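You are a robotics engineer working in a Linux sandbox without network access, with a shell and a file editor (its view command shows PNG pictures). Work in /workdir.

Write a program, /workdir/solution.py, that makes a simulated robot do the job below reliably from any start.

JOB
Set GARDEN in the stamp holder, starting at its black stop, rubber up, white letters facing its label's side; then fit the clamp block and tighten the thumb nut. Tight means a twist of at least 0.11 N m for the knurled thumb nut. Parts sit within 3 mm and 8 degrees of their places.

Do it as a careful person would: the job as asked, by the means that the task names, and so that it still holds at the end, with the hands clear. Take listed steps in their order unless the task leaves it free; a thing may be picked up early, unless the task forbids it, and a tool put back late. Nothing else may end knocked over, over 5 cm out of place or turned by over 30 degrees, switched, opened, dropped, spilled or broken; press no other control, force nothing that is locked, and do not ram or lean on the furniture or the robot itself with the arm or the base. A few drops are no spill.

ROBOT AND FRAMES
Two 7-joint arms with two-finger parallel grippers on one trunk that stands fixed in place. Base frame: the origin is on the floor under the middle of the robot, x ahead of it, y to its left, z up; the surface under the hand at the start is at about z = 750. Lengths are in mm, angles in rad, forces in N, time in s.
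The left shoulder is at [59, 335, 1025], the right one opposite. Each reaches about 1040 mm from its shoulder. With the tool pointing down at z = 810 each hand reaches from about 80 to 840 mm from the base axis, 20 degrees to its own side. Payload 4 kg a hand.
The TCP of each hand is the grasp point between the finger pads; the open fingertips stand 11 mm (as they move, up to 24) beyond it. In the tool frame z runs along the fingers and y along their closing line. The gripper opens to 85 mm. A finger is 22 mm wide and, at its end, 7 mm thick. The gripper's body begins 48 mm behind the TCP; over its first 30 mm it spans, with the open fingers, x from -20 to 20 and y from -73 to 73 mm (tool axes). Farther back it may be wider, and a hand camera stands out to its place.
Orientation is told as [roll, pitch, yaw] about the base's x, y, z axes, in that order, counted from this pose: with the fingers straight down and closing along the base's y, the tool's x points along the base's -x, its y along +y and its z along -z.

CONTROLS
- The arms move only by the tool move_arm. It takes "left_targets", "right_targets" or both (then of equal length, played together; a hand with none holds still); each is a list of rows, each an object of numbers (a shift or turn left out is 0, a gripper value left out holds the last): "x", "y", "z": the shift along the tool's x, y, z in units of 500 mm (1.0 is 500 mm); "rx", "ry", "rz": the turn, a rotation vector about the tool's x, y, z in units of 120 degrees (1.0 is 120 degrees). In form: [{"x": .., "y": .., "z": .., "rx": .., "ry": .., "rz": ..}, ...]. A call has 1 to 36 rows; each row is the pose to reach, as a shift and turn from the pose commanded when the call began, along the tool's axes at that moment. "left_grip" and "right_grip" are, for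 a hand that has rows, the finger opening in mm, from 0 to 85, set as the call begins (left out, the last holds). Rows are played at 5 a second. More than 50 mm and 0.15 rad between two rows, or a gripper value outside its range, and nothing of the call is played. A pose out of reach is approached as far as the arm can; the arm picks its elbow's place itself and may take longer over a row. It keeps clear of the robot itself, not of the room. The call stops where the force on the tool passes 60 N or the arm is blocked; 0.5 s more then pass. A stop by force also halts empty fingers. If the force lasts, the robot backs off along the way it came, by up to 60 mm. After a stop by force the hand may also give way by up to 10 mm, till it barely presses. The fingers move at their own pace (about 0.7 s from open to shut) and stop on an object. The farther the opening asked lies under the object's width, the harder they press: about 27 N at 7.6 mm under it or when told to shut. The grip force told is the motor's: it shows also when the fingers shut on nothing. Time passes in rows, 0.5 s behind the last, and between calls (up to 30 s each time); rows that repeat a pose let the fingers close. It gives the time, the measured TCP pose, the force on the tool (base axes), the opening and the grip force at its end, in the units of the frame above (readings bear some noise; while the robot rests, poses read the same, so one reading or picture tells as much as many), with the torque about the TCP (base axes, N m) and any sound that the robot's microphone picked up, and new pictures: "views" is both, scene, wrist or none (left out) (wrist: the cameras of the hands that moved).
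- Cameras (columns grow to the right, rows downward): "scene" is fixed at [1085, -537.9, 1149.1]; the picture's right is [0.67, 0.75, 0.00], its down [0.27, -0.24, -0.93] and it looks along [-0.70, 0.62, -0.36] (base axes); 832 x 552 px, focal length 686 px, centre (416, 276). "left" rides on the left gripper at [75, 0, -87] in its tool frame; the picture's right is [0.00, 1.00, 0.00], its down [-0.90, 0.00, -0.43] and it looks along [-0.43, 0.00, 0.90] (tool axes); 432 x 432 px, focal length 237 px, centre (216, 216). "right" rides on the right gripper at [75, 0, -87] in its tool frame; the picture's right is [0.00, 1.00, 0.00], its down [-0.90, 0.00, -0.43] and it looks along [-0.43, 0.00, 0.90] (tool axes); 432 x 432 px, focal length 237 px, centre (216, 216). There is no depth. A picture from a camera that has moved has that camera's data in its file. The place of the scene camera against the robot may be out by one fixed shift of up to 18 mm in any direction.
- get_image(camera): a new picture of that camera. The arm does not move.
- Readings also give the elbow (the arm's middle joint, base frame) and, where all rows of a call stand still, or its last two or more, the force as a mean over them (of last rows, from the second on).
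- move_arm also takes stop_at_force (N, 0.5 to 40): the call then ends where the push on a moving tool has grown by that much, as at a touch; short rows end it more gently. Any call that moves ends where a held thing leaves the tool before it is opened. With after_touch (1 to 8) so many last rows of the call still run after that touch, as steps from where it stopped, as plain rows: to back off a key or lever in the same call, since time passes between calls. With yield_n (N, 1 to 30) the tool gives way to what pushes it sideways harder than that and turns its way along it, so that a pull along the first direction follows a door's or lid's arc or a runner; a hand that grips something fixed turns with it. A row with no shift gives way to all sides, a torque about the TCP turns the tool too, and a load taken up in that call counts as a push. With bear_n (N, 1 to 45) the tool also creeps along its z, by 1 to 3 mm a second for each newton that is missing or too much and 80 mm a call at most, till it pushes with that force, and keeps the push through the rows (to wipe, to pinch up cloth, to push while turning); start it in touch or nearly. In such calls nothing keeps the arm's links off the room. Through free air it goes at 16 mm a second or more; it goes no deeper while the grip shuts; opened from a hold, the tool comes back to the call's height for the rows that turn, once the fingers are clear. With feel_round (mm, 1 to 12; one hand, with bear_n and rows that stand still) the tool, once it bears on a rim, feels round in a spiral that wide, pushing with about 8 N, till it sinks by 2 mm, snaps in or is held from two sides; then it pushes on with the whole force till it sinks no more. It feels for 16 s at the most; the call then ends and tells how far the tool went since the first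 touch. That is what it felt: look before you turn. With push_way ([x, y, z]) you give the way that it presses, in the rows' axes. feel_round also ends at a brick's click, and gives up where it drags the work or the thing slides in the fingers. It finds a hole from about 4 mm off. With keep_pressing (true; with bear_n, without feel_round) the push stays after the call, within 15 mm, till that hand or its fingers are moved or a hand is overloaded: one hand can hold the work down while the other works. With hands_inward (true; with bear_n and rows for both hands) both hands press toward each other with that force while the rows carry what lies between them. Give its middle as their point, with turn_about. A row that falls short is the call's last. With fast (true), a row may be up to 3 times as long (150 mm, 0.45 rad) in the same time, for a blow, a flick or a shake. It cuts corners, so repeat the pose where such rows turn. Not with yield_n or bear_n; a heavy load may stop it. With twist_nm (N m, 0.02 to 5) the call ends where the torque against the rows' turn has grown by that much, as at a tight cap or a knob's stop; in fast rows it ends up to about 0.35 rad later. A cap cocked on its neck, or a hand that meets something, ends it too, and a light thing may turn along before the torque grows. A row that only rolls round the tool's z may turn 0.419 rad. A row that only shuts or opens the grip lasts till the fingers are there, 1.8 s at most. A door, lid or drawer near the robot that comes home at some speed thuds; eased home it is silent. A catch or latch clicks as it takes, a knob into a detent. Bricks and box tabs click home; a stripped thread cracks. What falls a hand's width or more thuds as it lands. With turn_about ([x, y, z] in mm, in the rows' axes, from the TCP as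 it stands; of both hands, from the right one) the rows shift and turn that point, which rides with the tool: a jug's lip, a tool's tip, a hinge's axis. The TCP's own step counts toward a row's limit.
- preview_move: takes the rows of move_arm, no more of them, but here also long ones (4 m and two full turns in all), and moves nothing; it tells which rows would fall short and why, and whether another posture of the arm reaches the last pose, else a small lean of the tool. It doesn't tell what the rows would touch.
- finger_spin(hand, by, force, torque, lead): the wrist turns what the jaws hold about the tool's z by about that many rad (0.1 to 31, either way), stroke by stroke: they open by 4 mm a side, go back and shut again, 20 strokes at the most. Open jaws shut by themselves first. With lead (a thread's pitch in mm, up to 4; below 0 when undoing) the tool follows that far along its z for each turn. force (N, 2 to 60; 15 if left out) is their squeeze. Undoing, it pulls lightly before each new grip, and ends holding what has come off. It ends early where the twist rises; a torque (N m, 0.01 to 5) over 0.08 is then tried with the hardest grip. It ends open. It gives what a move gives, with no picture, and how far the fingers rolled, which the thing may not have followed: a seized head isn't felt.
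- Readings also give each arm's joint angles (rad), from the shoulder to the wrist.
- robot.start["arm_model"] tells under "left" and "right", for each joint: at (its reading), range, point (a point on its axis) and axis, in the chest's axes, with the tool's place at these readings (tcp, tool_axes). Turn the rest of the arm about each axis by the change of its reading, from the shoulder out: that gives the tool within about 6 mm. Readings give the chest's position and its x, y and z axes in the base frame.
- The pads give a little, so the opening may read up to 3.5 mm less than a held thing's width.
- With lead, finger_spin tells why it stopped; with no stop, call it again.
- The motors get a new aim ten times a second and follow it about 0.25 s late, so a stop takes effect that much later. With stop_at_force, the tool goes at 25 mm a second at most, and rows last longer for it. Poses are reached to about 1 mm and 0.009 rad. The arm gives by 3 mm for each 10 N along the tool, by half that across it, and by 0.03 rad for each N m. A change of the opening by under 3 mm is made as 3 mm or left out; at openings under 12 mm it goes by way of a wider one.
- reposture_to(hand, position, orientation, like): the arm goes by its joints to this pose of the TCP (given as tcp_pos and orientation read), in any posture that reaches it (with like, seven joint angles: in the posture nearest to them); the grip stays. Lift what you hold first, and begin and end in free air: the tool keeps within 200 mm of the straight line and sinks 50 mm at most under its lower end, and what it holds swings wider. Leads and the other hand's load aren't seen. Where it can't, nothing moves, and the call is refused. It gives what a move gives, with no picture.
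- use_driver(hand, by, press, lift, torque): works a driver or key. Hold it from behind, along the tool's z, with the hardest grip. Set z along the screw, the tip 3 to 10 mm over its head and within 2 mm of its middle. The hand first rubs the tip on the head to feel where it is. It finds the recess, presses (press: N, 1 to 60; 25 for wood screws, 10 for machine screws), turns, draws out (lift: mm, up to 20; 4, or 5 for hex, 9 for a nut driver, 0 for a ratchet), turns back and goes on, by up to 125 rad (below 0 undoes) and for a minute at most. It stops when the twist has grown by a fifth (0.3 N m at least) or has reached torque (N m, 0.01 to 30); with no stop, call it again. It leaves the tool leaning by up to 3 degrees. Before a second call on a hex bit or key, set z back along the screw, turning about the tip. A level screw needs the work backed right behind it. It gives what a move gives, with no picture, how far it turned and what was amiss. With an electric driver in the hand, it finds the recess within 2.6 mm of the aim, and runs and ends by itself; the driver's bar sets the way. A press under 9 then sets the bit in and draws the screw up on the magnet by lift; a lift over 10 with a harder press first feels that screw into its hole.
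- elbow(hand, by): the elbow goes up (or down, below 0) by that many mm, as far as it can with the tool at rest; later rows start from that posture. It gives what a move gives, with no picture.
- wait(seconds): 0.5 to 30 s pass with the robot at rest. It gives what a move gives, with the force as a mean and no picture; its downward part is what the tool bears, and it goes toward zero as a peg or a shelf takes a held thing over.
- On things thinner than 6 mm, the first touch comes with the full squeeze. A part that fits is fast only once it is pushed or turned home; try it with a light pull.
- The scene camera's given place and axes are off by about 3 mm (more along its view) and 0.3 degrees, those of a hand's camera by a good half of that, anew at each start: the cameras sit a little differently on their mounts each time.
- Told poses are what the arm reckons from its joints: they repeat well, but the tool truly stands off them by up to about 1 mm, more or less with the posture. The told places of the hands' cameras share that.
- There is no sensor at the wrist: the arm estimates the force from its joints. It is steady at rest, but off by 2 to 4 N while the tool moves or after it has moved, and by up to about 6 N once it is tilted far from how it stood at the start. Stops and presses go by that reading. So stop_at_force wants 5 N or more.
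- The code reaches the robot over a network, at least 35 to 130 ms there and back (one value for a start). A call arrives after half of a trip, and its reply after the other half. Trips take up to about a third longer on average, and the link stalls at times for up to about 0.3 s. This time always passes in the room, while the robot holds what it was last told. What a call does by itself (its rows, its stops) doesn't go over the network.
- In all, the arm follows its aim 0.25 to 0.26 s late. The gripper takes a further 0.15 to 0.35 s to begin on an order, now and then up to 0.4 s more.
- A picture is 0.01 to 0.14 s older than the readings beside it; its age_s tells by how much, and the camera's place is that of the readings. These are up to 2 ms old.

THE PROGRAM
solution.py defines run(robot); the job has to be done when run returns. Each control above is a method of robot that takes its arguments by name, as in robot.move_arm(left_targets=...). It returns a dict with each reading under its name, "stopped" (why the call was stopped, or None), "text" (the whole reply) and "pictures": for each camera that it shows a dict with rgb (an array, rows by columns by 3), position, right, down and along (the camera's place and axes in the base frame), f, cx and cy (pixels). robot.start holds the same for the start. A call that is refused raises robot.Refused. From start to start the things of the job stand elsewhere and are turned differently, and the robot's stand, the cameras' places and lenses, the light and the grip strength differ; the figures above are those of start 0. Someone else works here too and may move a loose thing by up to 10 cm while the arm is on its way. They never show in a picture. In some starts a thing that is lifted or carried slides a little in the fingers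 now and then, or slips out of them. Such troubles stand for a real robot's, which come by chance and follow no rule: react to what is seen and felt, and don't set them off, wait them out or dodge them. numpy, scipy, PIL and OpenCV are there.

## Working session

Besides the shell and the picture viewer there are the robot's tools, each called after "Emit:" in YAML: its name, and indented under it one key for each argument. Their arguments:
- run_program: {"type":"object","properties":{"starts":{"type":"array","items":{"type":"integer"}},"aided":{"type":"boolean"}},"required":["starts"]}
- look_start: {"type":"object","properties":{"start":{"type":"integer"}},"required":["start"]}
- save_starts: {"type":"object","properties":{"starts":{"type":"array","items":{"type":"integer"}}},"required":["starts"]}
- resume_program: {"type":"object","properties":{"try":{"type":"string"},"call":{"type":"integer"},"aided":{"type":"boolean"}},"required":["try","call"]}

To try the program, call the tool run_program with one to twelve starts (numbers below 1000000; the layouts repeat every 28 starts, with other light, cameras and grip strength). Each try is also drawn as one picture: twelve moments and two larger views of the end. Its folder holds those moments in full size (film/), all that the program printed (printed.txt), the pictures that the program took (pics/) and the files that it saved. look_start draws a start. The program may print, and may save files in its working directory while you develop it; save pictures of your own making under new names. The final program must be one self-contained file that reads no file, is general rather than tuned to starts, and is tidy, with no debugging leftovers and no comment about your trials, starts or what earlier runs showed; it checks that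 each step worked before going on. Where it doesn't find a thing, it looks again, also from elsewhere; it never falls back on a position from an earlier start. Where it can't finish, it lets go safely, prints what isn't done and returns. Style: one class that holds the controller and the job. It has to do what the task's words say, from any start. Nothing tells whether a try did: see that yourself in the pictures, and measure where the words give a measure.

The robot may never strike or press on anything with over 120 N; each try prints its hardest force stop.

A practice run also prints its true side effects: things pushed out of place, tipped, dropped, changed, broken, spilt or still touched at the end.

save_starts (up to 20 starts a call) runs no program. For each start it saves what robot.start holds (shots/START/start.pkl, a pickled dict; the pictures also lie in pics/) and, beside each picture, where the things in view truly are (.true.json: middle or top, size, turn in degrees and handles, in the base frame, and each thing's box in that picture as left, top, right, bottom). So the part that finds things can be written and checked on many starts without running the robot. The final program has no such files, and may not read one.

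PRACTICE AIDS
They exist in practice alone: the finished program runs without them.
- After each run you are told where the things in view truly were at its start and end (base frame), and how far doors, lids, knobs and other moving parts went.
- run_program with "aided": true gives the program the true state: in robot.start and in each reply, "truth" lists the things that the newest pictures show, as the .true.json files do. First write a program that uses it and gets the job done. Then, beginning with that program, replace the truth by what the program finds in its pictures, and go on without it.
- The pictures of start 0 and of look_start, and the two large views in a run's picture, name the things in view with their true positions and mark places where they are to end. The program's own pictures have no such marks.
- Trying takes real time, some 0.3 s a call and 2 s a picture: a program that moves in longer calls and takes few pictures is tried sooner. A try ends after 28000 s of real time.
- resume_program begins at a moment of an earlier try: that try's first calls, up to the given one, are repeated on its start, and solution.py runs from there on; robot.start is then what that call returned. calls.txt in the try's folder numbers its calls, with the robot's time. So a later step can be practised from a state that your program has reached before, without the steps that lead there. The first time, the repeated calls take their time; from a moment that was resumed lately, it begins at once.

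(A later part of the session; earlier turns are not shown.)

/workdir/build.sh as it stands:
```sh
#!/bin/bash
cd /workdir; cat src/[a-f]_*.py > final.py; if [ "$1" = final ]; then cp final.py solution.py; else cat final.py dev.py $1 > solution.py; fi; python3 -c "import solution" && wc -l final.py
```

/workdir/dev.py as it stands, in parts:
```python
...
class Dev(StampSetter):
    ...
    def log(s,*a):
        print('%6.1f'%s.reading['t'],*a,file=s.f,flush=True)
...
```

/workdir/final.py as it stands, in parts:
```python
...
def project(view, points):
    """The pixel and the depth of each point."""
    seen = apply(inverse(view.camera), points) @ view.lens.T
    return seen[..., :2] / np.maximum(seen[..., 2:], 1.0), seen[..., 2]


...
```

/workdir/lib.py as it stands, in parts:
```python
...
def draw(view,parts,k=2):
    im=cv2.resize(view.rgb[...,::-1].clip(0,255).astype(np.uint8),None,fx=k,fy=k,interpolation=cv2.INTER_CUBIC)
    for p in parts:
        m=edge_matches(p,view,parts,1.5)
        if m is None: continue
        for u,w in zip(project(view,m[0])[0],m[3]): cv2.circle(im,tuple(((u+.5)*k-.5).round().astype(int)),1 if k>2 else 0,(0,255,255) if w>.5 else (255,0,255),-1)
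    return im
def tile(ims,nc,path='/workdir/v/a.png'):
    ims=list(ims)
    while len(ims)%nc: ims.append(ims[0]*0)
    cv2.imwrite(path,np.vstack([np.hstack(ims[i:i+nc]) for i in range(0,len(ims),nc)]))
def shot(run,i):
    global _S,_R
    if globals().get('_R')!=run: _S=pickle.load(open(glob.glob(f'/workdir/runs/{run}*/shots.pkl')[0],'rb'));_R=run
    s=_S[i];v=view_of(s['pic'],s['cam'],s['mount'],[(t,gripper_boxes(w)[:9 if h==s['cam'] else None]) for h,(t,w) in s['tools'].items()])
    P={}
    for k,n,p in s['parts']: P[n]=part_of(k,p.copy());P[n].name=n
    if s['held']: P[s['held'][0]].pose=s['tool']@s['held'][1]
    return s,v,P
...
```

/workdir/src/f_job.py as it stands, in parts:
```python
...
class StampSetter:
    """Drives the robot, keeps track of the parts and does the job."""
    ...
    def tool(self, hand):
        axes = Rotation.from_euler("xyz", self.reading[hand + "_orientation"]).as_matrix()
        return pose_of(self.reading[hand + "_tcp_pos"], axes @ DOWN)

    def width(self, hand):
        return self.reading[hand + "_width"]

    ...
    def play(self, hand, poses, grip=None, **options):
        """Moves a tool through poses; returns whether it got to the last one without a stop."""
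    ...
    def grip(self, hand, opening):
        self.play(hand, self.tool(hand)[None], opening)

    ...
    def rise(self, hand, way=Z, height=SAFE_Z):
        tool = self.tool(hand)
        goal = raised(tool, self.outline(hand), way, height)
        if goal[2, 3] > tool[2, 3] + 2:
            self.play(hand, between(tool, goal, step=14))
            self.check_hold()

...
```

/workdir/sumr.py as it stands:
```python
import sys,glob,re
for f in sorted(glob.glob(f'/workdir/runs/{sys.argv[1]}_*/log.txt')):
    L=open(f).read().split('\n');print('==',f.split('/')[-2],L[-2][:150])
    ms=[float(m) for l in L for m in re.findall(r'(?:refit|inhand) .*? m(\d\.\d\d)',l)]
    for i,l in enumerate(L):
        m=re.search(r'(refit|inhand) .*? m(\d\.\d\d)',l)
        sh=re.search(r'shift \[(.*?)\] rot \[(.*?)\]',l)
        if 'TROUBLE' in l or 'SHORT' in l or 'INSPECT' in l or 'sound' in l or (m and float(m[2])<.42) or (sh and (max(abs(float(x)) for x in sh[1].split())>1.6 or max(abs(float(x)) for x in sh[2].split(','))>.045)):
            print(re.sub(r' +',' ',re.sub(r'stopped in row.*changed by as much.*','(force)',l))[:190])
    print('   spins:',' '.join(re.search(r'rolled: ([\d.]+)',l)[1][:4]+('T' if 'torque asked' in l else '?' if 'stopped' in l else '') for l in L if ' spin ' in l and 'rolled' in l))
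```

```bash
cd /workdir && python3 sumr.py 021 | cut -c1-200
```

```text
== 021_start1  854.9 END Gl Ar Rl Dl El Er El Nl cll cll ! Nl cll nul hol
 172.4 inhand R m0.55 n39 shift [-2.3 -0.45 0.39] rot [0.001, -0.018, -0.0] w 19.9 TRUTH d=[0.6 0.3 0.1] yaw -125.2/-125.0 tilt 1
 288.8 play l 4 SHORT err [ 0.4 -0.3 -3.8] [0.005, -0.003, -0.001] F [0.5, -1.6, 3.8] w 19.9 (force)
 293.3 play l 2 SHORT err [-3.7 1. 4.1] [-0.005, -0.008, -0.0] F [0.1, -0.1, -0.7] w 32.8 [-0.016, 1.005, -1.025, 1.428, 0.876, 1.206, 1.066]
 386.1 play l 7 SHORT err [ 0.1 -0.5 -26.7] [0.003, 0.003, -0.002] F [-0.9, -1.1, 0.6] w 19.9 (force)
 390.2 play l 7 SHORT err [ -0.6 0.2 -26.6] [0.006, 0.003, -0.004] F [0.8, 0.5, 1.4] w 19.9 (force)
 394.2 play l 7 SHORT err [ 0.9 1. -26.3] [0.006, 0.003, -0.003] F [0.7, -0.5, 0.6] w 19.9 (force)
 398.9 play l 7 SHORT err [ -0.2 0.5 -17.2] [0.004, -0.002, 0.002] F [0.3, -0.9, 2.2] w 19.9 (force)
 400.0 play l 4 SHORT err [ -0.2 0.6 -17.2] [0.006, -0.003, 0.002] F [0.4, -0.7, 1.6] w 19.9 (force)
 404.1 play l 7 SHORT err [ 0.1 -0.3 -26.4] [-0.004, -0.002, -0.003] F [-1.0, 1.4, 0.5] w 19.9 (force)
 408.1 play l 7 SHORT err [ 0.3 -0.5 -26.3] [-0.005, -0.002, -0.002] F [-1.5, 0.3, 1.9] w 19.9 (force)
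 412.1 play l 7 SHORT err [ 0.6 0. -26.2] [-0.001, 0.004, 0.003] F [-2.6, -2.5, 0.8] w 19.9 (force)
 413.8 TROUBLE the clamp does not go in 
 576.9 play l 7 SHORT err [-0.5 -0.6 -7.3] [0.002, 0.008, 0.003] F [1.3, -0.5, 0.8] w 19.9 (force)
   spins: 6.99 10.0 10.0 10.0 0.54T 0.01T 0.03T
== 021_start19  798.9 END hor Gr Al ! Al Ar Rl Rr Dr Dl Dr Er Nr Nr cll nul hor
 138.4 refit A shot 16 m0.05 n39 moved [0. 0. 0.] 0.000 TRUTH d=[ 42.2 -49.2 0.6] yaw -103.4/-97.0 tilt 0
 138.4 TROUBLE the A is not where it was 
 412.7 inhand D m0.60 n39 shift [ 1.47 -0.19 0.11] rot [0.001, 0.054, -0.0] w 20.0 TRUTH d=[-0.2 0.6 2.6] yaw 79.1/79.0 tilt 1
 418.6 play r 2 SHORT err [-2.7 -0.6 4.6] [0.002, -0.009, -0.0] F [-1.2, 1.6, -0.4] w 32.8 [0.166, 1.066, -0.737, 1.002, 0.66, 1.278, 0.59]
 465.8 play r 2 SHORT err [5.9 0.4 0. ] [-0.002, 0.011, -0.003] F [-0.8, -0.2, 1.2] w 20.0 (force)
 517.5 play l 7 SHORT err [ -0.6 -0.9 -25.3] [-0.005, 0.004, 0.003] F [-1.0, 2.1, 1.0] w 20.0 (force)
 521.8 play l 7 SHORT err [ 0.9 -0.5 -16.3] [0.005, 0.007, -0.003] F [-0.7, -0.9, 3.2] w 20.0 (force)
 523.0 play l 4 SHORT err [ 1. -0.5 -16.3] [0.002, 0.001, -0.003] F [-1.0, -0.5, 2.8] w 20.0 (force)
 552.2 play l 1 SHORT err [-0.6 -0.2 -4.1] [0.0, 0.002, 0.002] F [-0.5, 0.1, 3.1] w 20.4 (force)
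   spins: 6.99 10.0 10.0 10.0 0.55T 0.03T 0.03T
== 021_start26  822.1 END hor Gr Al Rr Dr El Nl cll nul ! nul ! nul hor
 134.9 play r 4 SHORT err [ 0.2 -0.2 -5.5] [-0.002, -0.0, 0.001] F [-0.8, -0.6, 0.9] w 20.0 (force)
 218.9 play r 4 SHORT err [ 0.2 -0. -6.7] [-0.0, 0.002, 0.0] F [-1.1, 0.3, 0.9] w 20.0 (force)
 221.2 inhand D m0.55 n39 shift [-0.36 0.24 0.07] rot [0.0, 0.047, -0.001] w 20.0 TRUTH d=[-0.8 -2.4 -0.8] yaw 93.5/94.0 tilt 0
 250.4 inhand E m0.38 n39 shift [ 0.94 -0.05 0.14] rot [-0.0, 0.013, 0.0] w 20.0 TRUTH d=[-0.4 0.9 0.8] yaw 93.0/93.0 tilt 0
 316.6 play l 7 SHORT err [ 0.8 -0.3 -17.1] [-0.003, -0.002, -0.001] F [1.0, -0.9, 1.0] w 20.0 (force)
 317.8 play l 4 SHORT err [ 0.7 -0.2 -17.1] [0.001, -0.0, -0.001] F [1.6, -0.7, 1.4] w 20.0 (force)
 321.8 play l 7 SHORT err [ -0.3 -0.3 -25.5] [-0.001, -0.0, 0.003] F [0.9, -0.1, 1.1] w 20.0 (force)
 326.5 play l 7 SHORT err [ 0.1 -0.5 -7.1] [0.001, 0.001, 0.003] F [1.3, 0.7, 0.0] w 20.0 (force)
 352.8 TROUBLE the nut does not go in 
 466.1 TROUBLE the nut does not go in 
 560.0 play l 1 SHORT err [ 0.4 0.1 -4. ] [-0.002, 0.001, 0.002] F [-0.3, -0.5, 2.7] w 20.4 (force)
   spins: 6.99 10.0 10.0 10.0 0.73T 0.14T 0.01T
== 021_start3  964.0 END hol Gl Al Rl Rl Rr ! hol ?R ?R ! ?R ?R Rr Rr Rl Dr El Nl cll nur hol
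 130.4 play l 4 SHORT err [ 0.4 -0.3 -6.1] [-0.002, 0.003, -0.0] F [0.2, -2.0, -1.1] w 20.1 (force)
 222.8 refit R shot 23 m0.01 n39 moved [-0. 0. 0.] 0.000 TRUTH d=[-66.5 55.2 0.5] yaw -30.2/-8.0 tilt 60
 222.8 TROUBLE the R is not where it was 
 333.9 INSPECT R 4.7 0.4
 349.6 refit R shot 39 m0.37 n105 moved [-0.7 -1.5 0.2] -0.173 TRUTH d=[-1.8 0.5 11. ] yaw -96.7/1.0 tilt 90
 349.6 INSPECT R 4.7 0.2
 364.0 refit R shot 41 m0.23 n110 moved [0. 0. 0.] -0.000 TRUTH d=[-1.8 0.5 11. ] yaw 174.4/1.0 tilt 90
 364.0 TROUBLE the R is not where it was 
 404.6 INSPECT R 6.6 0.0
 439.2 INSPECT R 6.6 0.0
 517.4 inhand R m0.54 n39 shift [ 1.73 -0.3 0.05] rot [-0.0, -0.003, -0.0] w 20.1 TRUTH d=[-0.3 -0.3 -0.3] yaw -99.7/-100.0 tilt 0
 579.3 inhand E m0.59 n39 shift [ 2.45 -0.41 0.17] rot [-0.0, -0.012, -0.0] w 20.1 TRUTH d=[ 0.3 -0.8 0.6] yaw -99.4/-99.0 tilt 0
 655.6 play l 7 SHORT err [ 0.9 -0.6 -17.3] [0.001, -0.006, 0.004] F [-0.6, -2.1, 1.1] w 20.1 (force)
 656.8 play l 4 SHORT err [ 0.9 -0.5 -17.3] [0.001, -0.006, 0.004] F [-0.2, -2.4, 1.3] w 20.1 (force)
 686.2 play r 3 SHORT err [ 0.5 -0.3 -3.8] [0.007, 0.001, 0.001] F [-2.1, -1.0, 1.2] w 22.0 (force)
 687.3 play r 2 SHORT err [ 0.5 -0.3 -7.3] [-0.002, 0.001, 0.001] F [-2.0, -0.5, 0.8] w 22.0 (force)
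   spins: 6.99 10.0 10.0 10.0 2.47T 0.01T 0.01T
== 021_start5  655.4 END Gr Gl Al Rl Dl El ?N ?N Nr Nr Nr clr nur hol
 196.7 inhand D m0.64 n30 shift [ 0.75 -0.08 0.35] rot [0.0, 0.054, 0.0] w 20.0 TRUTH d=[-0.8 1.6 -0.5] yaw -89.6/-90.0 tilt 1
 226.9 INSPECT N 3.0 0.0
 235.3 INSPECT N 3.0 0.0
 300.8 play r 13 SHORT err [ 2.2 0.3 -1.4] [-0.002, 0.0, -0.003] F [-1.9, -3.7, 1.0] w 20.0 (force)
 370.9 play r 7 SHORT err [ 0.5 0.3 -16.5] [0.003, -0.001, 0.002] F [-1.0, -0.4, 0.2] w 20.0 (force)
 393.0 play r 1 SHORT err [-0.4 0.2 -4.6] [0.0, 0.001, 0.006] F [0.0, -0.8, 2.2] w 21.2 (force)
 650.7 refit clamp shot 54 m0.40 n57 moved [ 0.1 0.2 -0. ] 0.005 TRUTH d=[-0.6 0. 0. ] yaw -89.0/91.0 tilt 0
   spins: 6.99 10.0 10.0 10.0 0.73T 0.01T 0.01T
== 021_start8  958.2 END hor ?G Gr Al Ar Rr Dr Er ?N Nr cll clr nur nul nur nul ! nur nul nul nur hor
 115.5 INSPECT G 1.0 0.8
 200.9 inhand A m0.52 n39 shift [-0.15 -0.01 0.07] rot [-0.001, 0.047, -0.0] w 20.1 TRUTH d=[-1.3 -0. 0.6] yaw 107.0/107.0 tilt 0
 278.6 inhand E m0.54 n39 shift [-0.61 -0.29 -0.07] rot [-0.0, 0.046, -0.0] w 20.1 TRUTH d=[-0.4 0.2 1.1] yaw 107.8/108.0 tilt 0
 284.4 INSPECT N 2.4 0.3
 311.9 inhand N m0.41 n32 shift [-0.17 0.31 0.3 ] rot [-0.001, -0.01, 0.0] w 20.1 TRUTH d=[-0.6 -0.1 -0.7] yaw 108.0/108.0 tilt 0
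 389.2 play r 7 SHORT err [-0.6 -0.4 -8.6] [0.002, 0.0, -0.003] F [0.2, 0.3, 0.7] w 20.1 (force)
 390.4 play r 2 SHORT err [-0.4 0. -7.9] [-0.001, -0.002, -0.002] F [0.6, -0.8, 0.3] w 20.1 (force)
 431.4 refit nut shot 50 m0.39 n49 moved [-0. 0.3 2.1] -0.000 TRUTH d=[-2. 0.8 0.7] yaw -125.8/-90.0 tilt 90
 508.7 TROUBLE the fingers did not get the nut 
 704.4 play r 2 SHORT err [ 0.2 0.7 -6.2] [-0.002, -0.002, -0.005] F [0.5, 1.2, 1.4] w 20.5 (force)
 953.0 refit clamp shot 79 m0.36 n60 moved [-1.3 0.1 0. ] -0.002 TRUTH d=[-0.5 0.2 0.9] yaw 107.9/-72.0 tilt 0
   spins: 6.99 10.0 10.0 10.0 1.23T 0.03T 0.01T
```

```bash
cd /workdir && f(){ sed -E 's/stopped in row.*changed by as much.*/(force)/; s/ +/ /g' runs/$1*/log.txt | awk -v a=$2 -v b=$3 '$1+0>=a && $1+0<=b' | cut -c1-190; }; f 021_start1/ 255 385; f 021_start1/ 413 520
```

```text
sed: can't read runs/021_start1/*/log.txt: No such file or directory
sed: can't read runs/021_start1/*/log.txt: No such file or directory
```

```bash
cd /workdir && cat > lg <<'E'
#!/bin/bash
sed -E 's/stopped in row.*changed by as much.*/(force)/; s/ +/ /g' /workdir/runs/$1/log.txt | awk -v a=$2 -v b=$3 '$1+0>=a && $1+0<=b' | grep -E "${4:-.}" | cut -c1-190
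E
chmod +x lg; ./lg 021_start1 275 385;  ./lg 021_start1 413 520
```

```text
 275.3 play l 10 ok err [ 0.3 -0.4 0.9] [-0.002, -0.002, -0.002] F [-0.6, -1.2, 1.7] w 32.8 
 276.6 play l 1 ok err [-0. 0. -1.1] [-0.0, 0.0, -0.002] F [-0.5, -1.5, 1.7] w 19.9 
 282.9 refit holder shot 29 m0.66 n133 moved [-0.1 0.1 -0. ] 0.001 TRUTH d=[ 0.2 -0.2 -0.6] yaw -125.1/-125.0 tilt 0
 282.9 inhand E m0.52 n39 shift [ 0.83 -0.92 0.38] rot [-0.0, -0.01, 0.001] w 19.9 TRUTH d=[ 0.1 -1.7 3.5] yaw -125.1/-125.0 tilt 1
 286.1 play l 7 ok err [0.1 0.1 0.3] [-0.0, -0.002, 0.006] F [-0.3, -1.8, 1.6] w 19.9 
 286.9 refit holder shot 30 m0.65 n99 moved [ 0.2 -0.3 0.1] 0.000 TRUTH d=[-0.2 -0.2 -0.5] yaw -125.1/-125.0 tilt 0
 286.9 inhand E m0.59 n39 shift [ 0.56 -0.42 -0.09] rot [0.0, -0.032, -0.001] w 19.9 TRUTH d=[-0.9 -3.3 4. ] yaw -125.3/-125.0 tilt 1
 288.8 play l 4 SHORT err [ 0.4 -0.3 -3.8] [0.005, -0.003, -0.001] F [0.5, -1.6, 3.8] w 19.9 (force)
 289.6 play l 1 ok err [ 0.2 -0.4 -3.8] [-0.0, 0.004, -0.001] F [-0.4, -2.1, 10.2] w 19.9 
 290.6 play l 2 ok err [ 3.3 0.3 -0.1] [-0.0, 0.007, 0.002] F [-2.9, -6.0, 8.8] w 19.9 
 293.3 play l 2 SHORT err [-3.7 1. 4.1] [-0.005, -0.008, -0.0] F [0.1, -0.1, -0.7] w 32.8 [-0.016, 1.005, -1.025, 1.428, 0.876, 1.206, 1.066]
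 294.1 refit holder shot 31 m0.68 n229 moved [ 0.1 0.1 -0. ] -0.003 TRUTH d=[-0.2 -1.4 -0.5] yaw -125.2/-125.0 tilt 0
 294.1 refit E shot 31 m0.72 n39 moved [ 0.5 -0.1 -0. ] -0.001 TRUTH d=[ 0.7 -0.3 0.2] yaw -125.3/-125.0 tilt 0
 294.1 TAKE N left lean 0 0 w 20.0 to [527. 60. 789.] last True cost 0.0
 299.0 refit N shot 32 m0.72 n39 moved [-0. -0.5 -0. ] -0.020 TRUTH d=[ 1.1 -0.8 0.7] yaw -48.3/-46.0 tilt 0
 301.8 play l 10 ok err [ 0.8 0.2 -0.2] [-0.001, -0.003, -0.001] F [1.0, -0.2, 1.8] w 32.8 
 303.0 play l 1 ok err [-0.2 0.1 0.4] [0.0, 0.0, -0.0] F [1.2, -0.2, 1.9] w 20.4 
 308.1 refit holder shot 33 m0.63 n154 moved [-0.1 -0.1 0. ] 0.002 TRUTH d=[-0.2 -1.2 -0.5] yaw -125.1/-125.0 tilt 0
 308.1 inhand N m0.58 n39 shift [-1.39 -0.66 0.38] rot [0.0, -0.005, 0.0] w 19.9 TRUTH d=[ 0.8 0.5 -0.3] yaw -125.4/-126.0 tilt 1
 311.3 play l 7 ok err [ 0.6 -0.4 -0.2] [-0.003, 0.005, -0.005] F [-0.7, 0.2, 2.5] w 19.9 
 312.1 refit holder shot 34 m0.68 n92 moved [-0.1 -0.3 -0. ] 0.006 TRUTH d=[-0.4 -1. -0.6] yaw -124.8/-125.0 tilt 0
 312.1 inhand N m0.63 n39 shift [-0.17 -0.25 0.2 ] rot [-0.001, -0.002, 0.001] w 19.9 TRUTH d=[ 1.1 0.4 -1.1] yaw -124.9/-126.0 tilt 0
 313.8 play l 4 ok err [-0.5 0.2 0. ] [0.004, -0.004, 0.001] F [-1.6, -0.1, 1.9] w 19.9 
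 314.8 play l 2 ok err [ 0.7 0.3 -0.4] [-0.0, 0.002, -0.0] F [-1.9, -2.0, 1.0] w 19.9 
 317.8 refit holder shot 35 m0.71 n228 moved [ 0.2 -0.1 0. ] -0.006 TRUTH d=[-0.6 -1. -0.5] yaw -125.1/-125.0 tilt 0
 317.8 refit N shot 35 m0.72 n39 moved [-0.1 -0. -0. ] 0.003 TRUTH d=[ 0.2 -0.9 0.3] yaw -125.0/-125.0 tilt 0
 317.8 PROOF
 337.4 refit holder shot 37 m0.66 n550 moved [-1. 0.2 0.1] -0.003 TRUTH d=[ 0.1 -0.3 -0.5] yaw -125.3/-125.0 tilt 0
 337.4 refit G shot 37 m0.62 n60 moved [ 0.3 -0. -0. ] -0.004 TRUTH d=[0.5 0.2 0.3] yaw -125.2/-125.0 tilt 0
 337.4 refit A shot 37 m0.61 n64 moved [-1.3 -0. 0. ] 0.006 TRUTH d=[-0.5 0.4 0.5] yaw -124.9/-125.0 tilt 0
 337.4 refit R shot 37 m0.66 n60 moved [-0.8 -0.1 -0. ] 0.008 TRUTH d=[0.7 1.2 0.4] yaw -124.4/-125.0 tilt 0
 337.4 refit D shot 37 m0.63 n68 moved [-0.2 0.2 0. ] 0.002 TRUTH d=[1.1 0.5 0.4] yaw -125.3/-125.0 tilt 0
 337.4 refit E shot 37 m0.59 n60 moved [-0.1 0.1 0. ] 0.003 TRUTH d=[ 1.2 -0.4 0.3] yaw -125.2/-125.0 tilt 0
 337.4 refit N shot 37 m0.63 n59 moved [0.7 0.2 0. ] -0.004 TRUTH d=[ 0.6 -0.8 0.3] yaw -125.3/-125.0 tilt 0
 337.4 -> [('G', '7/8'), ('A', '14/14'), ('R', '11/12'), ('D', '8/9'), ('E', '8/9'), ('N', '12/6')]
 337.4 TAKE clamp left lean 23 35 w 20.0 to [645. 34. 768.] last False cost 2.5
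 350.8 refit clamp shot 38 m0.68 n42 moved [-0. 0.3 -0. ] -0.008 TRUTH d=[ 0.8 -0.4 0.3] yaw 151.5/152.0 tilt 15
 354.3 play l 14 ok err [-0. 0.6 0.1] [-0.003, 0.002, 0.003] F [0.1, -1.3, 2.3] w 32.5 
 355.6 play l 1 ok err [ 0.3 -0.2 -0.5] [-0.0, 0.002, 0.0] F [0.4, -1.1, 2.6] w 19.9 
 362.6 play l 13 ok err [-0.1 0. -0.6] [-0.0, -0.002, 0.002] F [-0.4, 1.4, 4.6] w 19.9 
 365.4 TAKE clamp left lean 0 0 w 20.0 to [501. 25. 781.] last True cost 0.0
 369.6 refit clamp shot 39 m0.65 n54 moved [ 0.6 1.1 -0.1] 0.003 TRUTH d=[ 1. -0.6 0.4] yaw -149.9/-150.0 tilt 0
 372.5 play l 11 ok err [-0.1 -0.2 0.8] [0.002, -0.0, 0.001] F [-0.1, -1.3, 1.3] w 32.5 
 373.7 play l 1 ok err [-0.1 -0.2 -0.6] [0.001, 0.0, 0.0] F [0.3, -1.6, 0.4] w 19.9 
 380.8 refit holder shot 40 m0.61 n120 moved [0.7 0.3 0. ] -0.001 TRUTH d=[-0. -1.1 -0.4] yaw -125.3/-125.0 tilt 0
 380.8 inhand clamp m0.69 n54 shift [-0.18 -0.73 0.47] rot [-0.0, -0.003, 0.001] w 19.9 TRUTH d=[ 0.4 -1.1 0.7] yaw -125.2/55.0 tilt 0
 383.6 play l 4 ok err [0.3 0.3 0.9] [0.004, 0.001, -0.003] F [-1.3, -0.8, 0.7] w 19.9 
 384.4 refit holder shot 41 m0.60 n73 moved [-1.5 0.1 0.1] 0.001 TRUTH d=[ 0.9 0.1 -0.4] yaw -125.3/-125.0 tilt 0
 384.4 inhand clamp m0.74 n54 shift [ 0.05 -0.01 0.03] rot [-0.0, 0.014, 0.001] w 19.9 TRUTH d=[ 0.7 -0.5 0.4] yaw -125.2/55.0 tilt 0
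 413.8 play l 1 ok err [-0.4 0. 0.7] [-0.004, 0.003, 0.003] F [-0.9, -1.8, -0.8] w 19.9 
 413.8 TROUBLE the clamp does not go in 
 419.9 play l 13 ok err [-0.8 0.5 -0.5] [0.002, -0.0, -0.001] F [-0.2, 0.1, 0.8] w 19.9 
 479.7 locate 30s shots..59 [[-1.051, 0.149, -0.628, -0.002, 0.001, 0.001], [1.475, -0.294, -0.922, -0.001, -0.001, 0.003]]
 479.7 holder [538.6 76.5 778.7] up [-0. 0. 1.] m0.58 n795 c0.56 TRUTH d=[-0.4 -1.5 -0.3] yaw -125.0/-125.0 tilt 0
 479.7 T [ 663.9 -204.9 775.6] up [ 0. -0. 1.] m0.68 n169 c0.59 sure 11.9 9.0 TRUTH d=[0.9 0.1 0.6] yaw -81.0/-81.0 tilt 0
 479.7 O [ 596.2 -137.5 775.6] up [-0. 0. 1.] m0.66 n151 c0.56 sure 8.7 7.8 TRUTH d=[ 0.2 -0.5 0.6] yaw -83.3/-84.0 tilt 0
 479.7 S [581.9 266.1 775.5] up [0. 0. 1.] m0.63 n133 c0.53 sure 9.9 7.9 TRUTH d=[ 0.9 -0.9 0.5] yaw -82.5/-84.0 tilt 0
 479.7 G [584.6 142.3 789.5] up [-0. 0. 1.] m0.60 n102 c0.39 sure 8.8 11.2 TRUTH d=[ 0.6 -0.7 0.5] yaw -124.9/-125.0 tilt 0
 479.7 N [524.6 56.6 789.4] up [-0. 0. 1.] m0.63 n77 c0.38 sure 14.4 6.8 TRUTH d=[1.6 0.6 0.4] yaw -125.0/-125.0 tilt 0
 479.7 A [574.1 127.2 789.6] up [-0. 0. 1.] m0.59 n69 c0.35 sure 15.7 14.8 TRUTH d=[1.1 1.2 0.6] yaw -124.7/-125.0 tilt 0
 479.7 E [538.9 76.9 789.5] up [-0. 0. 1.] m0.59 n71 c0.35 sure 9.9 11.5 TRUTH d=[-0.1 -1.1 0.5] yaw -125.0/-125.0 tilt 0
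 479.7 D [550.3 93.1 789.5] up [0. 0. 1.] m0.60 n60 c0.34 sure 8.7 10.7 TRUTH d=[ 0.3 -0.9 0.5] yaw -124.7/-125.0 tilt 0
 479.7 R [561.8 110. 789.5] up [-0. 0. 1.] m0.50 n66 c0.29 sure 12.7 12.8 TRUTH d=[-0.2 0. 0.5] yaw -123.6/-125.0 tilt 0
 479.7 clamp [605.3 23.1 767.5] up [-0. -0. 1.] m0.51 n207 c0.46 TRUTH d=[ 0.3 -0.9 0.5] yaw -120.1/60.0 tilt 0
 479.7 nut [523.2 264.2 765.5] up [-0. 0. 1.] m0.56 n128 c0.47 TRUTH d=[ 1.2 -0.8 0.5] yaw 4.2/24.0 tilt 0
 479.7 TAKE N left lean 0 0 w 20.0 to [527. 61. 789.] last True cost 0.7
 517.6 refit holder shot 60 m0.69 n179 moved [-0.6 0.1 0. ] 0.002 TRUTH d=[ 0. -1.1 -0.3] yaw -124.9/-125.0 tilt 0
 517.6 refit N shot 60 m0.70 n39 moved [ 1.8 -0.1 -0. ] 0.013 TRUTH d=[ 1. -0.4 0.3] yaw -124.1/-125.0 tilt 0
 520.0 play l 8 ok err [ 0.1 0.4 -0.2] [0.002, 0.004, 0.003] F [1.4, 0.7, 1.0] w 32.8 
```

```bash
cd /workdir && ./lg 021_start3 165 335 | grep -v "sure"; echo; ./lg 021_start19 440 505; echo;  ./lg 021_start8 465 512
```

```text
 170.8 refit R shot 21 m0.62 n39 moved [ 0.9 0. -0.8] 0.000 TRUTH d=[-0.3 -1. -0.1] yaw -93.4/-93.0 tilt 90
 174.4 play l 15 ok err [-0.3 0.4 0.1] [0.004, -0.001, 0.003] F [0.5, -1.2, 1.4] w 32.9 
 175.8 play l 1 ok err [ 0.5 0.1 -0.6] [-0.002, 0.001, -0.0] F [0.6, -1.2, 1.7] w 20.1 
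 184.4 play l 13 ok err [ 0.2 -1. -0.5] [0.001, 0.002, -0.004] F [-2.0, 0.0, 2.1] w 20.1 
 187.2 TAKE R left lean 35 55 w 20.0 to [552. -6. 776.] last False cost 3.0
 194.1 refit R shot 22 m0.72 n39 moved [-0.4 0. 1. ] 0.000 TRUTH d=[-0.1 -0.6 -0. ] yaw 148.7/150.0 tilt 90
 197.8 play l 15 ok err [-0.6 -0. 0.7] [-0.001, -0.002, 0.005] F [-1.2, -1.1, -0.5] w 32.9 
 199.0 play l 1 ok err [ 1.4 -0.7 -1. ] [0.0, -0.0, 0.0] F [0.2, -2.3, 0.5] w 20.1 
 209.6 play l 13 ok err [ 2.4 -0.4 -0.3] [-0.005, 0.003, -0.0] F [-1.6, 1.1, 5.3] w 20.1 
 212.8 TAKE R right lean 0 0 w 20.0 to [649. -12. 789.] last True cost 0.2
 222.8 refit R shot 23 m0.01 n39 moved [-0. 0. 0.] 0.000 TRUTH d=[-66.5 55.2 0.5] yaw -30.2/-8.0 tilt 60
 222.8 TROUBLE the R is not where it was 
 280.2 locate 27s shots..35 [[0.862, 1.821, -0.771, 0.001, -0.002, -0.002], [1.56, 0.445, 1.404, -0.001, -0.002, -0.002]]
 280.2 holder [658.3 -51.5 778.8] up [-0. 0. 1.] m0.61 n652 c0.59 TRUTH d=[ 0.3 -0.5 -0.2] yaw -76.8/-77.0 tilt 0
 280.2 clamp [564.9 181.7 767.5] up [0. 0. 1.] m0.56 n252 c0.51 TRUTH d=[-0.1 -1.3 0.5] yaw 3.3/3.0 tilt 0
 280.2 nut [ 535. -171.5 765.4] up [0. 0. 1.] m0.53 n106 c0.43 TRUTH d=[ 1. -0.5 0.4] yaw -4.5/159.0 tilt 0
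 280.2 TAKE holder left lean 25 25 w 44.0 to [561. -12. 779.] last True cost 3.2
 318.7 refit holder shot 36 m0.50 n176 moved [ 0.8 -0.6 -0. ] -0.003 TRUTH d=[-0.1 -1.4 -0.2] yaw -76.9/-77.0 tilt 0
 322.3 play l 14 ok err [-0.5 -0.2 -0.1] [0.001, 0.003, -0.003] F [0.1, -2.6, 1.2] w 57.4 
 324.0 play l 1 ok err [ 0.4 0.6 -0.7] [-0.005, -0.005, -0.0] F [0.4, -1.0, 0.6] w 44.0 
 330.3 play l 13 ok err [ 0.1 0.1 -0.6] [0.003, -0.002, 0.002] F [-2.8, -2.3, -2.9] w 44.0 
 333.9 refit holder shot 37 m0.58 n177 moved [ 0.4 -0.3 0. ] -0.000 TRUTH d=[-0. -0.8 0. ] yaw -99.5/-100.0 tilt 0
 333.9 INSPECT R 4.7 0.4

 441.4 play r 4 ok err [0.3 0. 0.1] [0.0, 0.0, -0.007] F [0.3, 0.4, 1.3] w 20.0 
 442.4 play r 2 ok err [-0.4 0. -0.4] [-0.002, 0.002, 0.009] F [-0.1, 2.2, -0.2] w 20.0 
 445.6 refit holder shot 48 m0.70 n231 moved [-0.1 -0.2 0. ] 0.000 TRUTH d=[0.1 0.4 0.1] yaw 79.4/80.0 tilt 0
 445.6 refit E shot 48 m0.64 n39 moved [-0. -0.1 0. ] -0.003 TRUTH d=[ 0.1 -0.1 0.9] yaw 79.2/79.0 tilt 0
 445.6 TAKE N right lean 0 0 w 20.0 to [638. -17. 790.] last True cost 0.1
 449.3 refit N shot 49 m0.66 n39 moved [-0.6 1.2 -0. ] -0.046 TRUTH d=[-0. 0.3 0.9] yaw -2.7/-1.0 tilt 0
 452.1 play r 10 ok err [ 0.1 -0.5 0.8] [0.007, 0.003, 0.008] F [-0.9, 0.9, 1.0] w 32.8 
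 453.2 play r 1 ok err [ 0.1 0.1 -0.8] [-0.0, 0.0, -0.0] F [-0.8, 0.8, 0.6] w 20.0 
 458.3 refit holder shot 50 m0.65 n155 moved [-0.3 -0.1 -0.1] 0.001 TRUTH d=[0.2 0.1 0. ] yaw 79.4/80.0 tilt 0
 458.3 inhand N m0.60 n39 shift [ 1.53 -0.12 0.24] rot [0.001, -0.004, -0.0] w 20.0 TRUTH d=[0.5 1.3 3.3] yaw 79.4/79.0 tilt 0
 461.5 play r 7 ok err [ 0.2 1. -0. ] [-0.002, 0.005, 0.002] F [-2.1, 0.5, 1.6] w 20.0 
 462.3 refit holder shot 51 m0.76 n94 moved [0.4 0.2 0.1] 0.001 TRUTH d=[0. 0.6 0.1] yaw 79.5/80.0 tilt 0
 462.3 inhand N m0.59 n39 shift [-0.5 -0.32 -0.06] rot [0.0, 0.031, -0.0] w 20.0 TRUTH d=[0.4 0.9 2.8] yaw 79.3/79.0 tilt 1
 463.8 play r 4 ok err [ 0.4 -0.8 -2.9] [0.005, -0.004, 0.004] F [-2.6, 0.3, 6.5] w 20.0 
 464.6 play r 1 ok err [ 0.2 -0.7 -3. ] [0.004, 0.003, -0.003] F [-4.8, 0.1, 11.1] w 20.0 
 465.8 play r 2 SHORT err [5.9 0.4 0. ] [-0.002, 0.011, -0.003] F [-0.8, -0.2, 1.2] w 20.0 (force)
 468.7 refit holder shot 52 m0.72 n219 moved [-0.2 -0.1 0.1] -0.002 TRUTH d=[0.1 0.4 0.2] yaw 79.4/80.0 tilt 0
 468.7 refit N shot 52 m0.68 n39 moved [ 3.4 0.1 -0. ] -0.001 TRUTH d=[ 0.2 -2.1 0.9] yaw 79.3/80.0 tilt 0
 468.7 TAKE N right lean 0 0 w 20.0 to [638. -17. 790.] last True cost 0.8
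 470.6 refit holder shot 53 m0.71 n181 moved [0.5 0.2 0.1] 0.003 TRUTH d=[-0. 0.9 0.2] yaw 79.5/80.0 tilt 0
 470.6 refit N shot 53 m0.71 n39 moved [ 1.4 0.5 -0. ] -0.030 TRUTH d=[-0.3 -0.1 1. ] yaw 77.8/80.0 tilt 0
 472.9 play r 8 ok err [-0.2 0.4 0.2] [-0.002, 0.001, 0.003] F [-0.2, 0.8, 3.2] w 32.8 
 474.1 play r 1 ok err [-0.1 0.2 -0.1] [0.0, -0.0, 0.0] F [-0.4, 0.7, 2.9] w 20.0 
 477.1 refit holder shot 54 m0.65 n151 moved [-0.8 0.3 -0.1] 0.000 TRUTH d=[-0.4 0.2 0.2] yaw 79.6/80.0 tilt 0
 477.1 inhand N m0.57 n39 shift [-0.45 -0.28 0.1 ] rot [0.0, 0.007, -0.001] w 20.0 TRUTH d=[-0.3 0.4 0.1] yaw 79.5/80.0 tilt 0
 480.5 play r 7 ok err [ 0.5 -0.6 0.4] [0.003, 0.002, 0.0] F [-0.4, 0.4, 2.3] w 20.0 
 481.2 refit holder shot 55 m0.77 n96 moved [0.5 0.1 0. ] 0.001 TRUTH d=[-0.4 0.7 0.2] yaw 79.6/80.0 tilt 0
 481.2 inhand N m0.58 n39 shift [ 0.22 -0.19 -0.03] rot [-0.0, -0.029, -0.001] w 20.0 TRUTH d=[-0.3 0.2 0.5] yaw 79.6/80.0 tilt 0
 482.8 play r 4 ok err [-0.3 0.4 0.1] [0.003, 0.004, 0.002] F [0.4, 0.9, 0.8] w 20.0 
 483.7 play r 2 ok err [ 0.4 -0.3 0. ] [0.0, -0.0, -0.001] F [0.4, 2.2, -0.3] w 20.0 
 486.8 refit holder shot 56 m0.72 n240 moved [-0.4 -0. 0. ] -0.001 TRUTH d=[-0.5 0.2 0.3] yaw 79.6/80.0 tilt 0
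 486.8 refit N shot 56 m0.66 n39 moved [ 0.1 -0.1 0. ] -0.008 TRUTH d=[-0.9 0.5 1.1] yaw 79.1/80.0 tilt 0
 486.8 PROOF
 492.9 refit holder shot 58 m0.68 n563 moved [ 0. -0.5 -0.1] -0.002 TRUTH d=[0. 0.2 0.2] yaw 79.5/80.0 tilt 0
 492.9 refit G shot 58 m0.68 n59 moved [-0.6 -0. -0. ] 0.005 TRUTH d=[-0.7 -0.2 0.9] yaw 79.6/80.0 tilt 0
 492.9 refit A shot 58 m0.69 n59 moved [-0.1 -0.1 -0. ] -0.001 TRUTH d=[ 0.2 -0.3 1. ] yaw 79.0/80.0 tilt 0
 492.9 refit R shot 58 m0.66 n60 moved [-0.1 0. 0. ] 0.000 TRUTH d=[0.5 0.3 1. ] yaw 79.5/80.0 tilt 0
 492.9 refit D shot 58 m0.66 n59 moved [-0.7 -0.1 -0. ] -0.002 TRUTH d=[0.5 0.2 1. ] yaw 79.0/80.0 tilt 0
 492.9 refit E shot 58 m0.66 n59 moved [-0.1 -0.1 -0. ] 0.001 TRUTH d=[ 0. -0.5 1. ] yaw 79.3/80.0 tilt 0
 492.9 refit N shot 58 m0.66 n59 moved [-0.1 -0.1 0. ] 0.004 TRUTH d=[-0.3 0.2 1. ] yaw 79.2/80.0 tilt 0
 492.9 -> [('G', '8/9'), ('A', '8/8'), ('R', '8/10'), ('D', '7/10'), ('E', '7/10'), ('N', '9/7')]
 492.9 TAKE clamp left lean 0 0 w 20.0 to [646. 26. 782.] last True cost 0.1
 503.9 refit clamp shot 59 m0.66 n54 moved [-0.8 -0.5 0. ] 0.006 TRUTH d=[ 0.8 -1. 0.7] yaw 63.6/-117.0 tilt 0

 466.4 play r 12 ok err [ 0.4 0.6 -0.3] [-0.003, 0.004, -0.002] F [0.2, -0.3, 1.3] w 33.5 
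 467.6 play r 1 ok err [ 0. 0. -0.1] [-0.0, 0.001, 0.0] F [0.3, -0.4, 1.4] w 20.5 
 472.6 refit holder shot 52 m0.57 n205 moved [1.4 0.5 0.1] -0.002 TRUTH d=[-0.8 1.2 -0.1] yaw 107.8/107.0 tilt 0
 472.6 inhand nut m0.64 n47 shift [ 0.62 -0.64 0. ] rot [0.001, -0.005, -0.0] w 20.5 TRUTH d=[-1.1 -0.1 -0.4] yaw 107.4/-140.0 tilt 180
 476.0 play r 4 ok err [-0. -0.1 0.7] [0.0, -0.003, -0.003] F [-0.3, 0.2, -0.1] w 20.5 
 477.5 refit holder shot 53 m0.59 n137 moved [-0.3 0. 0.1] -0.005 TRUTH d=[-0.8 0.9 -0. ] yaw 107.5/107.0 tilt 0
 477.5 inhand nut m0.68 n47 shift [-0.46 0.14 0.16] rot [0.0, -0.013, -0.0] w 20.5 TRUTH d=[-0.3 -0.7 -0.6] yaw 107.9/-140.0 tilt 180
 478.9 play r 3 ok err [-0.6 0. 0.4] [0.002, 0.005, 0.001] F [0.1, -0.2, 0.2] w 20.5 
 479.8 play r 1 ok err [-0.3 0.1 -0.9] [0.001, -0.007, 0.003] F [1.7, -2.0, 2.6] w 20.5 
 486.1 play r 13 ok err [-0.5 -0.1 0.5] [0.0, -0.002, 0.002] F [0.4, 0.3, 0.8] w 20.5 
 488.8 TAKE nut left lean 55 35 w 21.5 to [520. -41. 770.] last False cost 5.7
 501.8 refit nut shot 54 m0.61 n47 moved [ 1.6 -0.2 0. ] 0.000 TRUTH d=[-1.4 1.1 0.3] yaw 119.9/-128.0 tilt 180
 507.3 play l 21 ok err [ 0.4 -0.3 0.6] [-0.001, -0.005, -0.004] F [2.9, -3.7, -1.5] w 33.5 
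 508.7 play l 1 ok err [-0.2 -0.1 -0.3] [-0.0, 0.0, 0.0] F [3.3, -3.7, -1.6] w 0.0 
 508.7 TROUBLE the fingers did not get the nut 
```

```bash
cd /workdir && export OMP_NUM_THREADS=1 && ./lg 021_start3 280 281 | grep -E " (R|G|A) " ; python3 - <<'E'
from lib import *
ims=[]
for i in (22,23):
    s,v,P=shot('021_start3',i);ims.append(draw(v,[P['R']],1));print(s['truth']['R'],s['truth']['holder']['centre'])
for i in range(24,42):
    s,v,P=shot('021_start3',i);t=s['truth']['R'];u,d=project(v,np.array(t['centre']))
    if abs(u-216).max()<170: ims.append(draw(v,[],1));print(i,t['centre'],t['tilt'],u)
tile(ims[:8],4)
E
```

```text
 280.2 A [644.5 7.4 789.7] up [0. 0. 1.] m0.70 n103 c0.45 sure 7.7 9.1 TRUTH d=[-0.5 -0.6 0.7] yaw -76.2/-77.0 tilt 0
 280.2 G [640. 26.4 789.7] up [-0. -0. 1.] m0.65 n111 c0.42 sure 8.7 10.3 TRUTH d=[ 0. -0.6 0.7] yaw -77.4/-77.0 tilt 0
 280.2 R [617.5 -59.7 780. ] up [ 0.13 -0.15 -0.98] m0.33 n177 c0.29 sure 4.7 0.4 TRUTH d=[-1.5 0.3 5. ] yaw -106.9/-8.0 tilt 60
{'name': 'letter r block', 'centre': [553.0, -7.0, 769.0], 'size': [20.0, 20.0, 33.0], 'yaw': 150.0, 'tilt': 90, 'foot_top_z': [759.0, 779.0]} [658.0, -51.0, 779.0]
{'name': 'letter r block', 'centre': [619.0, -60.0, 775.0], 'size': [20.0, 20.0, 33.0], 'yaw': -8.0, 'tilt': 60, 'foot_top_z': [758.0, 792.0]} [658.0, -51.0, 779.0]
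26 [619.0, -60.0, 775.0] 60 [335.08 369.03]
28 [619.0, -60.0, 775.0] 60 [261.69 325.74]
29 [619.0, -60.0, 775.0] 60 [292.89 325.27]
30 [619.0, -60.0, 775.0] 60 [148.79 262.31]
31 [619.0, -60.0, 775.0] 60 [298.59 278.85]
36 [619.0, -60.0, 775.0] 60 [167.68 237.05]
37 [621.0, -60.0, 769.0] 90 [282.33 252.41]
38 [621.0, -60.0, 769.0] 90 [212.59 203.74]
39 [621.0, -60.0, 769.0] 90 [213.87 217.54]
40 [621.0, -60.0, 769.0] 90 [213.15 205.68]
41 [621.0, -60.0, 769.0] 90 [214.69 214.65]
```

View /workdir/v/a.png

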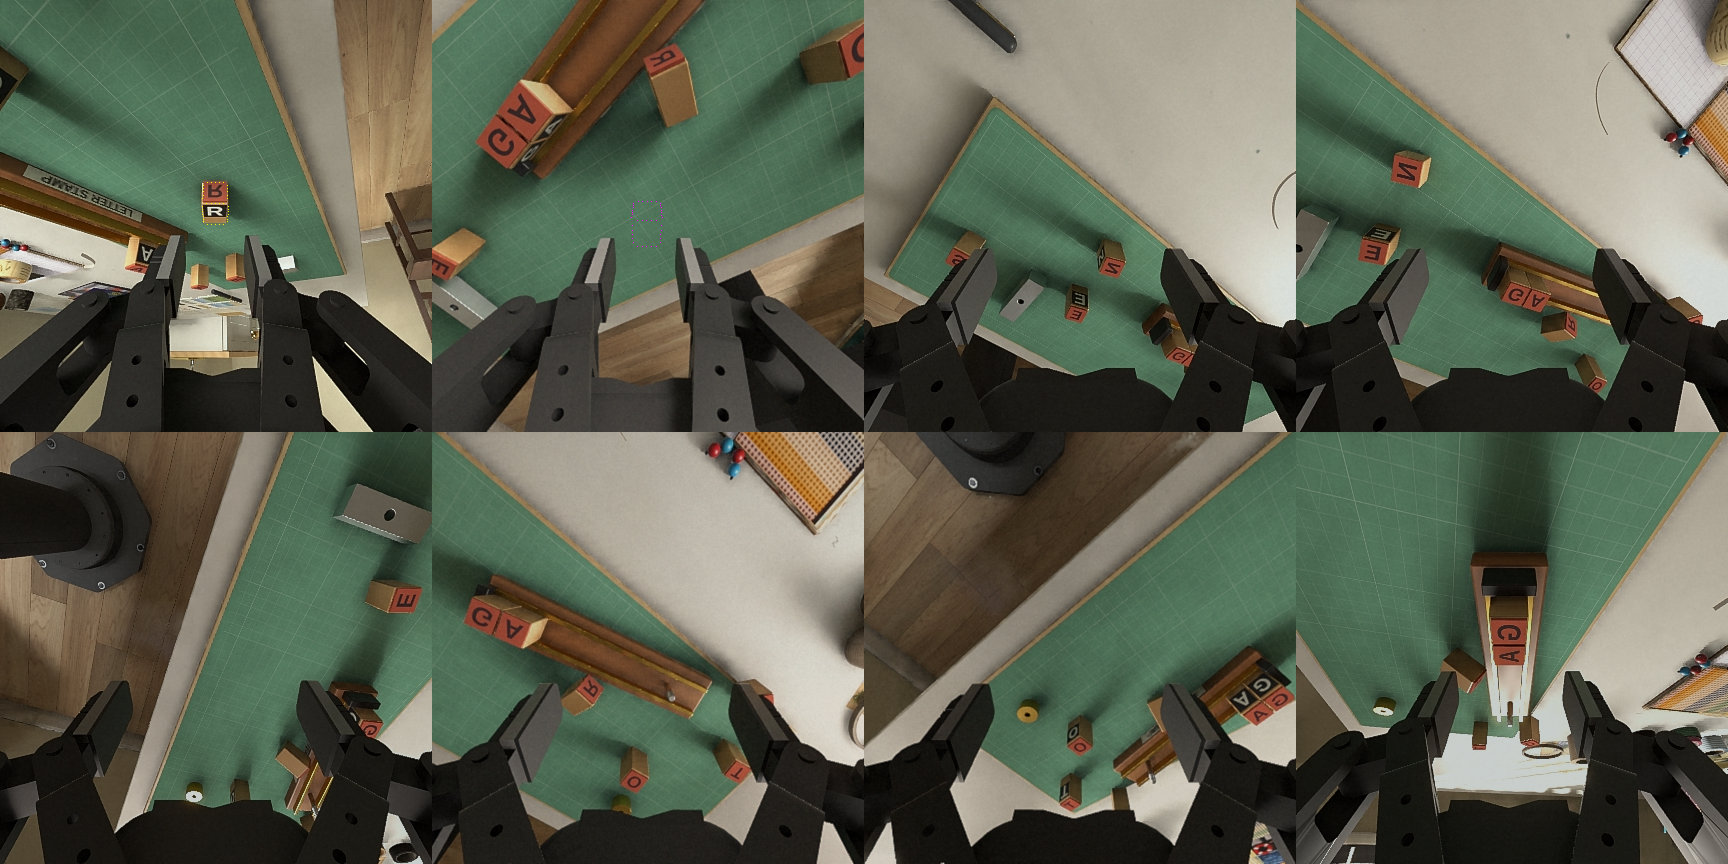

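```bash
cd /workdir && awk '{print}' runs/021_start3/calls.txt | grep -nE "" | sed -n 1,3p | cut -c1-200; grep -E "t ?=? ?2(0[0-9]|1[0-9]|2[0-3])\." runs/021_start3/calls.txt | cut -c1-170; grep -E " 38[0-9]\.[0-9]" runs/021_start1/calls.txt | cut -c1-150
```

```text
1:1 6.0 s move_arm
2:2 9.0 s move_arm
3:3 11.8 s move_arm
169 380.8 s move_arm
170 382.2 s move_arm
171 383.6 s move_arm
172 384.4 s move_arm
173 386.1 s move_arm
174 386.9 s move_arm
175 387.8 s move_arm
176 388.6 s move_arm
```

```bash
cd /workdir && grep -E " 2(0[0-9]|1[0-9]|2[0-3])\.[0-9] s" runs/021_start3/calls.txt; grep -E " 3(4[0-9]|5[0-3])\.[0-9] s" runs/021_start26/calls.txt
cat > x1.py <<'E'

def tr(s,names):
    out=[]
    for t in s.reading.get('truth',[]):
        if any(n in t['name'] for n in names): out.append('%s %s y%s t%s'%(t['name'][:9],t['centre'],t['yaw'],t['tilt']))
    return '; '.join(out)
def mk(robot):
    s=StampSetter.__new__(StampSetter);s.robot=robot;s.reading=robot.start;s.held=None;s.parked=set();return s
def run(robot):
    s=mk(robot)
    def see(tag):
        s.play('left',s.tool('left')[None],views='both');print(tag,s.reading['t'],s.tool('left')[:3,3].round(1),s.width('left'),s.reading['left_wrist_force'],tr(s,['letter r']))
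    print(s.tool('left').round(2))
    see('held');s.grip('left',33);see('open');s.rise('left',-s.tool('left')[:3,2]);see('risen')
E
./build.sh x1.py
```

```text
87 200.6 s move_arm
88 203.6 s move_arm
89 206.4 s move_arm
90 209.6 s move_arm
91 210.8 s move_arm
92 212.8 s move_arm
93 218.1 s move_arm
94 222.1 s move_arm
95 222.8 s move_arm
174 340.0 s move_arm
175 341.6 s move_arm
176 345.7 s move_arm
177 346.4 s move_arm
178 347.8 s move_arm
179 349.2 s move_arm
180 349.9 s move_arm
181 351.3 s move_arm
182 352.1 s move_arm
183 352.8 s move_arm
1615 final.py
```

Emit:
resume_program:
  try: "021_start3"
  call: 90
  aided: true

```text
start 3: the program ran to its end; ended at 215 s after 5 calls; force stops 0; side effects: none; picture: runs/022_start3/film.png
truly, at the start (base frame, mm): stamp holder middle [701.0, -49.0, 779.0], turned -17.0 degrees; letter g block middle [572.0, 9.0, 775.0], turned -47.0 degrees; letter a block middle [703.0, 273.0, 775.0], turned 172.0 degrees; letter r block middle [748.0, 98.0, 760.0], turned -93.0 degrees; letter d block middle [715.0, -183.0, 775.0], turned 51.0 degrees; letter e block middle [603.0, 136.0, 775.0], turned 110.0 degrees; letter n block middle [670.0, 149.0, 775.0], turned -157.0 degrees; clamp block middle [565.0, 183.0, 767.0], turned 3.0 degrees; knurled thumb nut middle [534.0, -171.0, 765.0], turned 159.0 degrees; letter s block middle [586.0, 260.0, 775.0], turned -86.0 degrees; letter o block middle [588.0, -145.0, 775.0], turned -86.0 degrees; green craft board middle [597.0, 25.0, 754.0], turned -90.0 degrees; letter t block middle [653.0, -215.0, 775.0], turned -83.0 degrees; pen cap middle [749.0, 340.0, 756.0], turned -88.0 degrees; black journal pen middle [747.0, 394.0, 755.0], turned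 -88.0 degrees; curl of backing paper middle [816.0, 62.0, 753.0], its own corners [[845.0, 72.0, 750.0], [797.0, 35.0, 750.0], [797.0, 35.0, 756.0], [845.0, 72.0, 756.0]], 77% lying open
truly, at the end (base frame, mm): stamp holder middle [658.0, -51.0, 779.0], turned -77.0 degrees; letter g block middle [640.0, 27.0, 789.0], turned -77.0 degrees; letter a block middle [645.0, 8.0, 789.0], turned -77.0 degrees; letter r block middle [553.0, -5.0, 775.0], turned -30.0 degrees; letter d block middle [715.0, -183.0, 775.0], turned 51.0 degrees; letter e block middle [603.0, 136.0, 775.0], turned 110.0 degrees; letter n block middle [670.0, 149.0, 775.0], turned -157.0 degrees; clamp block middle [565.0, 183.0, 767.0], turned 3.0 degrees; knurled thumb nut middle [534.0, -171.0, 765.0], turned 159.0 degrees; letter o block middle [588.0, -145.0, 775.0], turned -86.0 degrees; green craft board middle [597.0, 25.0, 754.0], turned -90.0 degrees; letter t block middle [653.0, -215.0, 775.0], turned -83.0 degrees; bead page marker middle [843.0, -37.0, 755.0], turned to 0.4 degrees (shut -100.0, open 100.0); bead page marker middle [842.0, -21.0, 755.0], turned to 0.4 degrees (shut -100.0, open 100.0); curl of backing paper middle [816.0, 62.0, 753.0], its own corners [[845.0, 72.0, 750.0], [797.0, 35.0, 750.0], [797.0, 35.0, 756.0], [845.0, 72.0, 756.0]], 77% lying open; letter s block middle [586.0, 260.0, 775.0], turned -86.0 degrees
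truly, parts that move: bead page marker turns from -100 (shut) to 100 (open) degrees: 0.4 at the start, 0.4 to 0.4 on the way, 0.4 at the end; bead page marker turns from -100 (shut) to 100 (open) degrees: 0.4 at the start, 0.4 to 0.4 on the way, 0.4 at the end; bead page marker turns from -100 (shut) to 100 (open) degrees: 0.4 at the start, 0.4 to 0.4 on the way, 0.4 at the end
[[  0.28   0.86   0.41 543.2 ]
 [  0.49  -0.5    0.71 -20.3 ]
 [  0.82   0.    -0.57 789.6 ]
 [  0.     0.     0.     1.  ]]
held 210.4 [543.2 -20.4 789.6] 20.1 [-1.4, 0.9, 5.1] letter r  [553.0, -5.0, 776.0] y-30.0 t0
open 212.4 [543.4 -20.5 787.4] 32.9 [-0.7, -1.0, 1.2] letter r  [553.0, -5.0, 775.0] y-30.0 t0
risen 215.4 [505.1 -86.6 839.8] 32.9 [1.8, 0.5, 0.0] letter r  [553.0, -5.0, 775.0] y-30.0 t0
```

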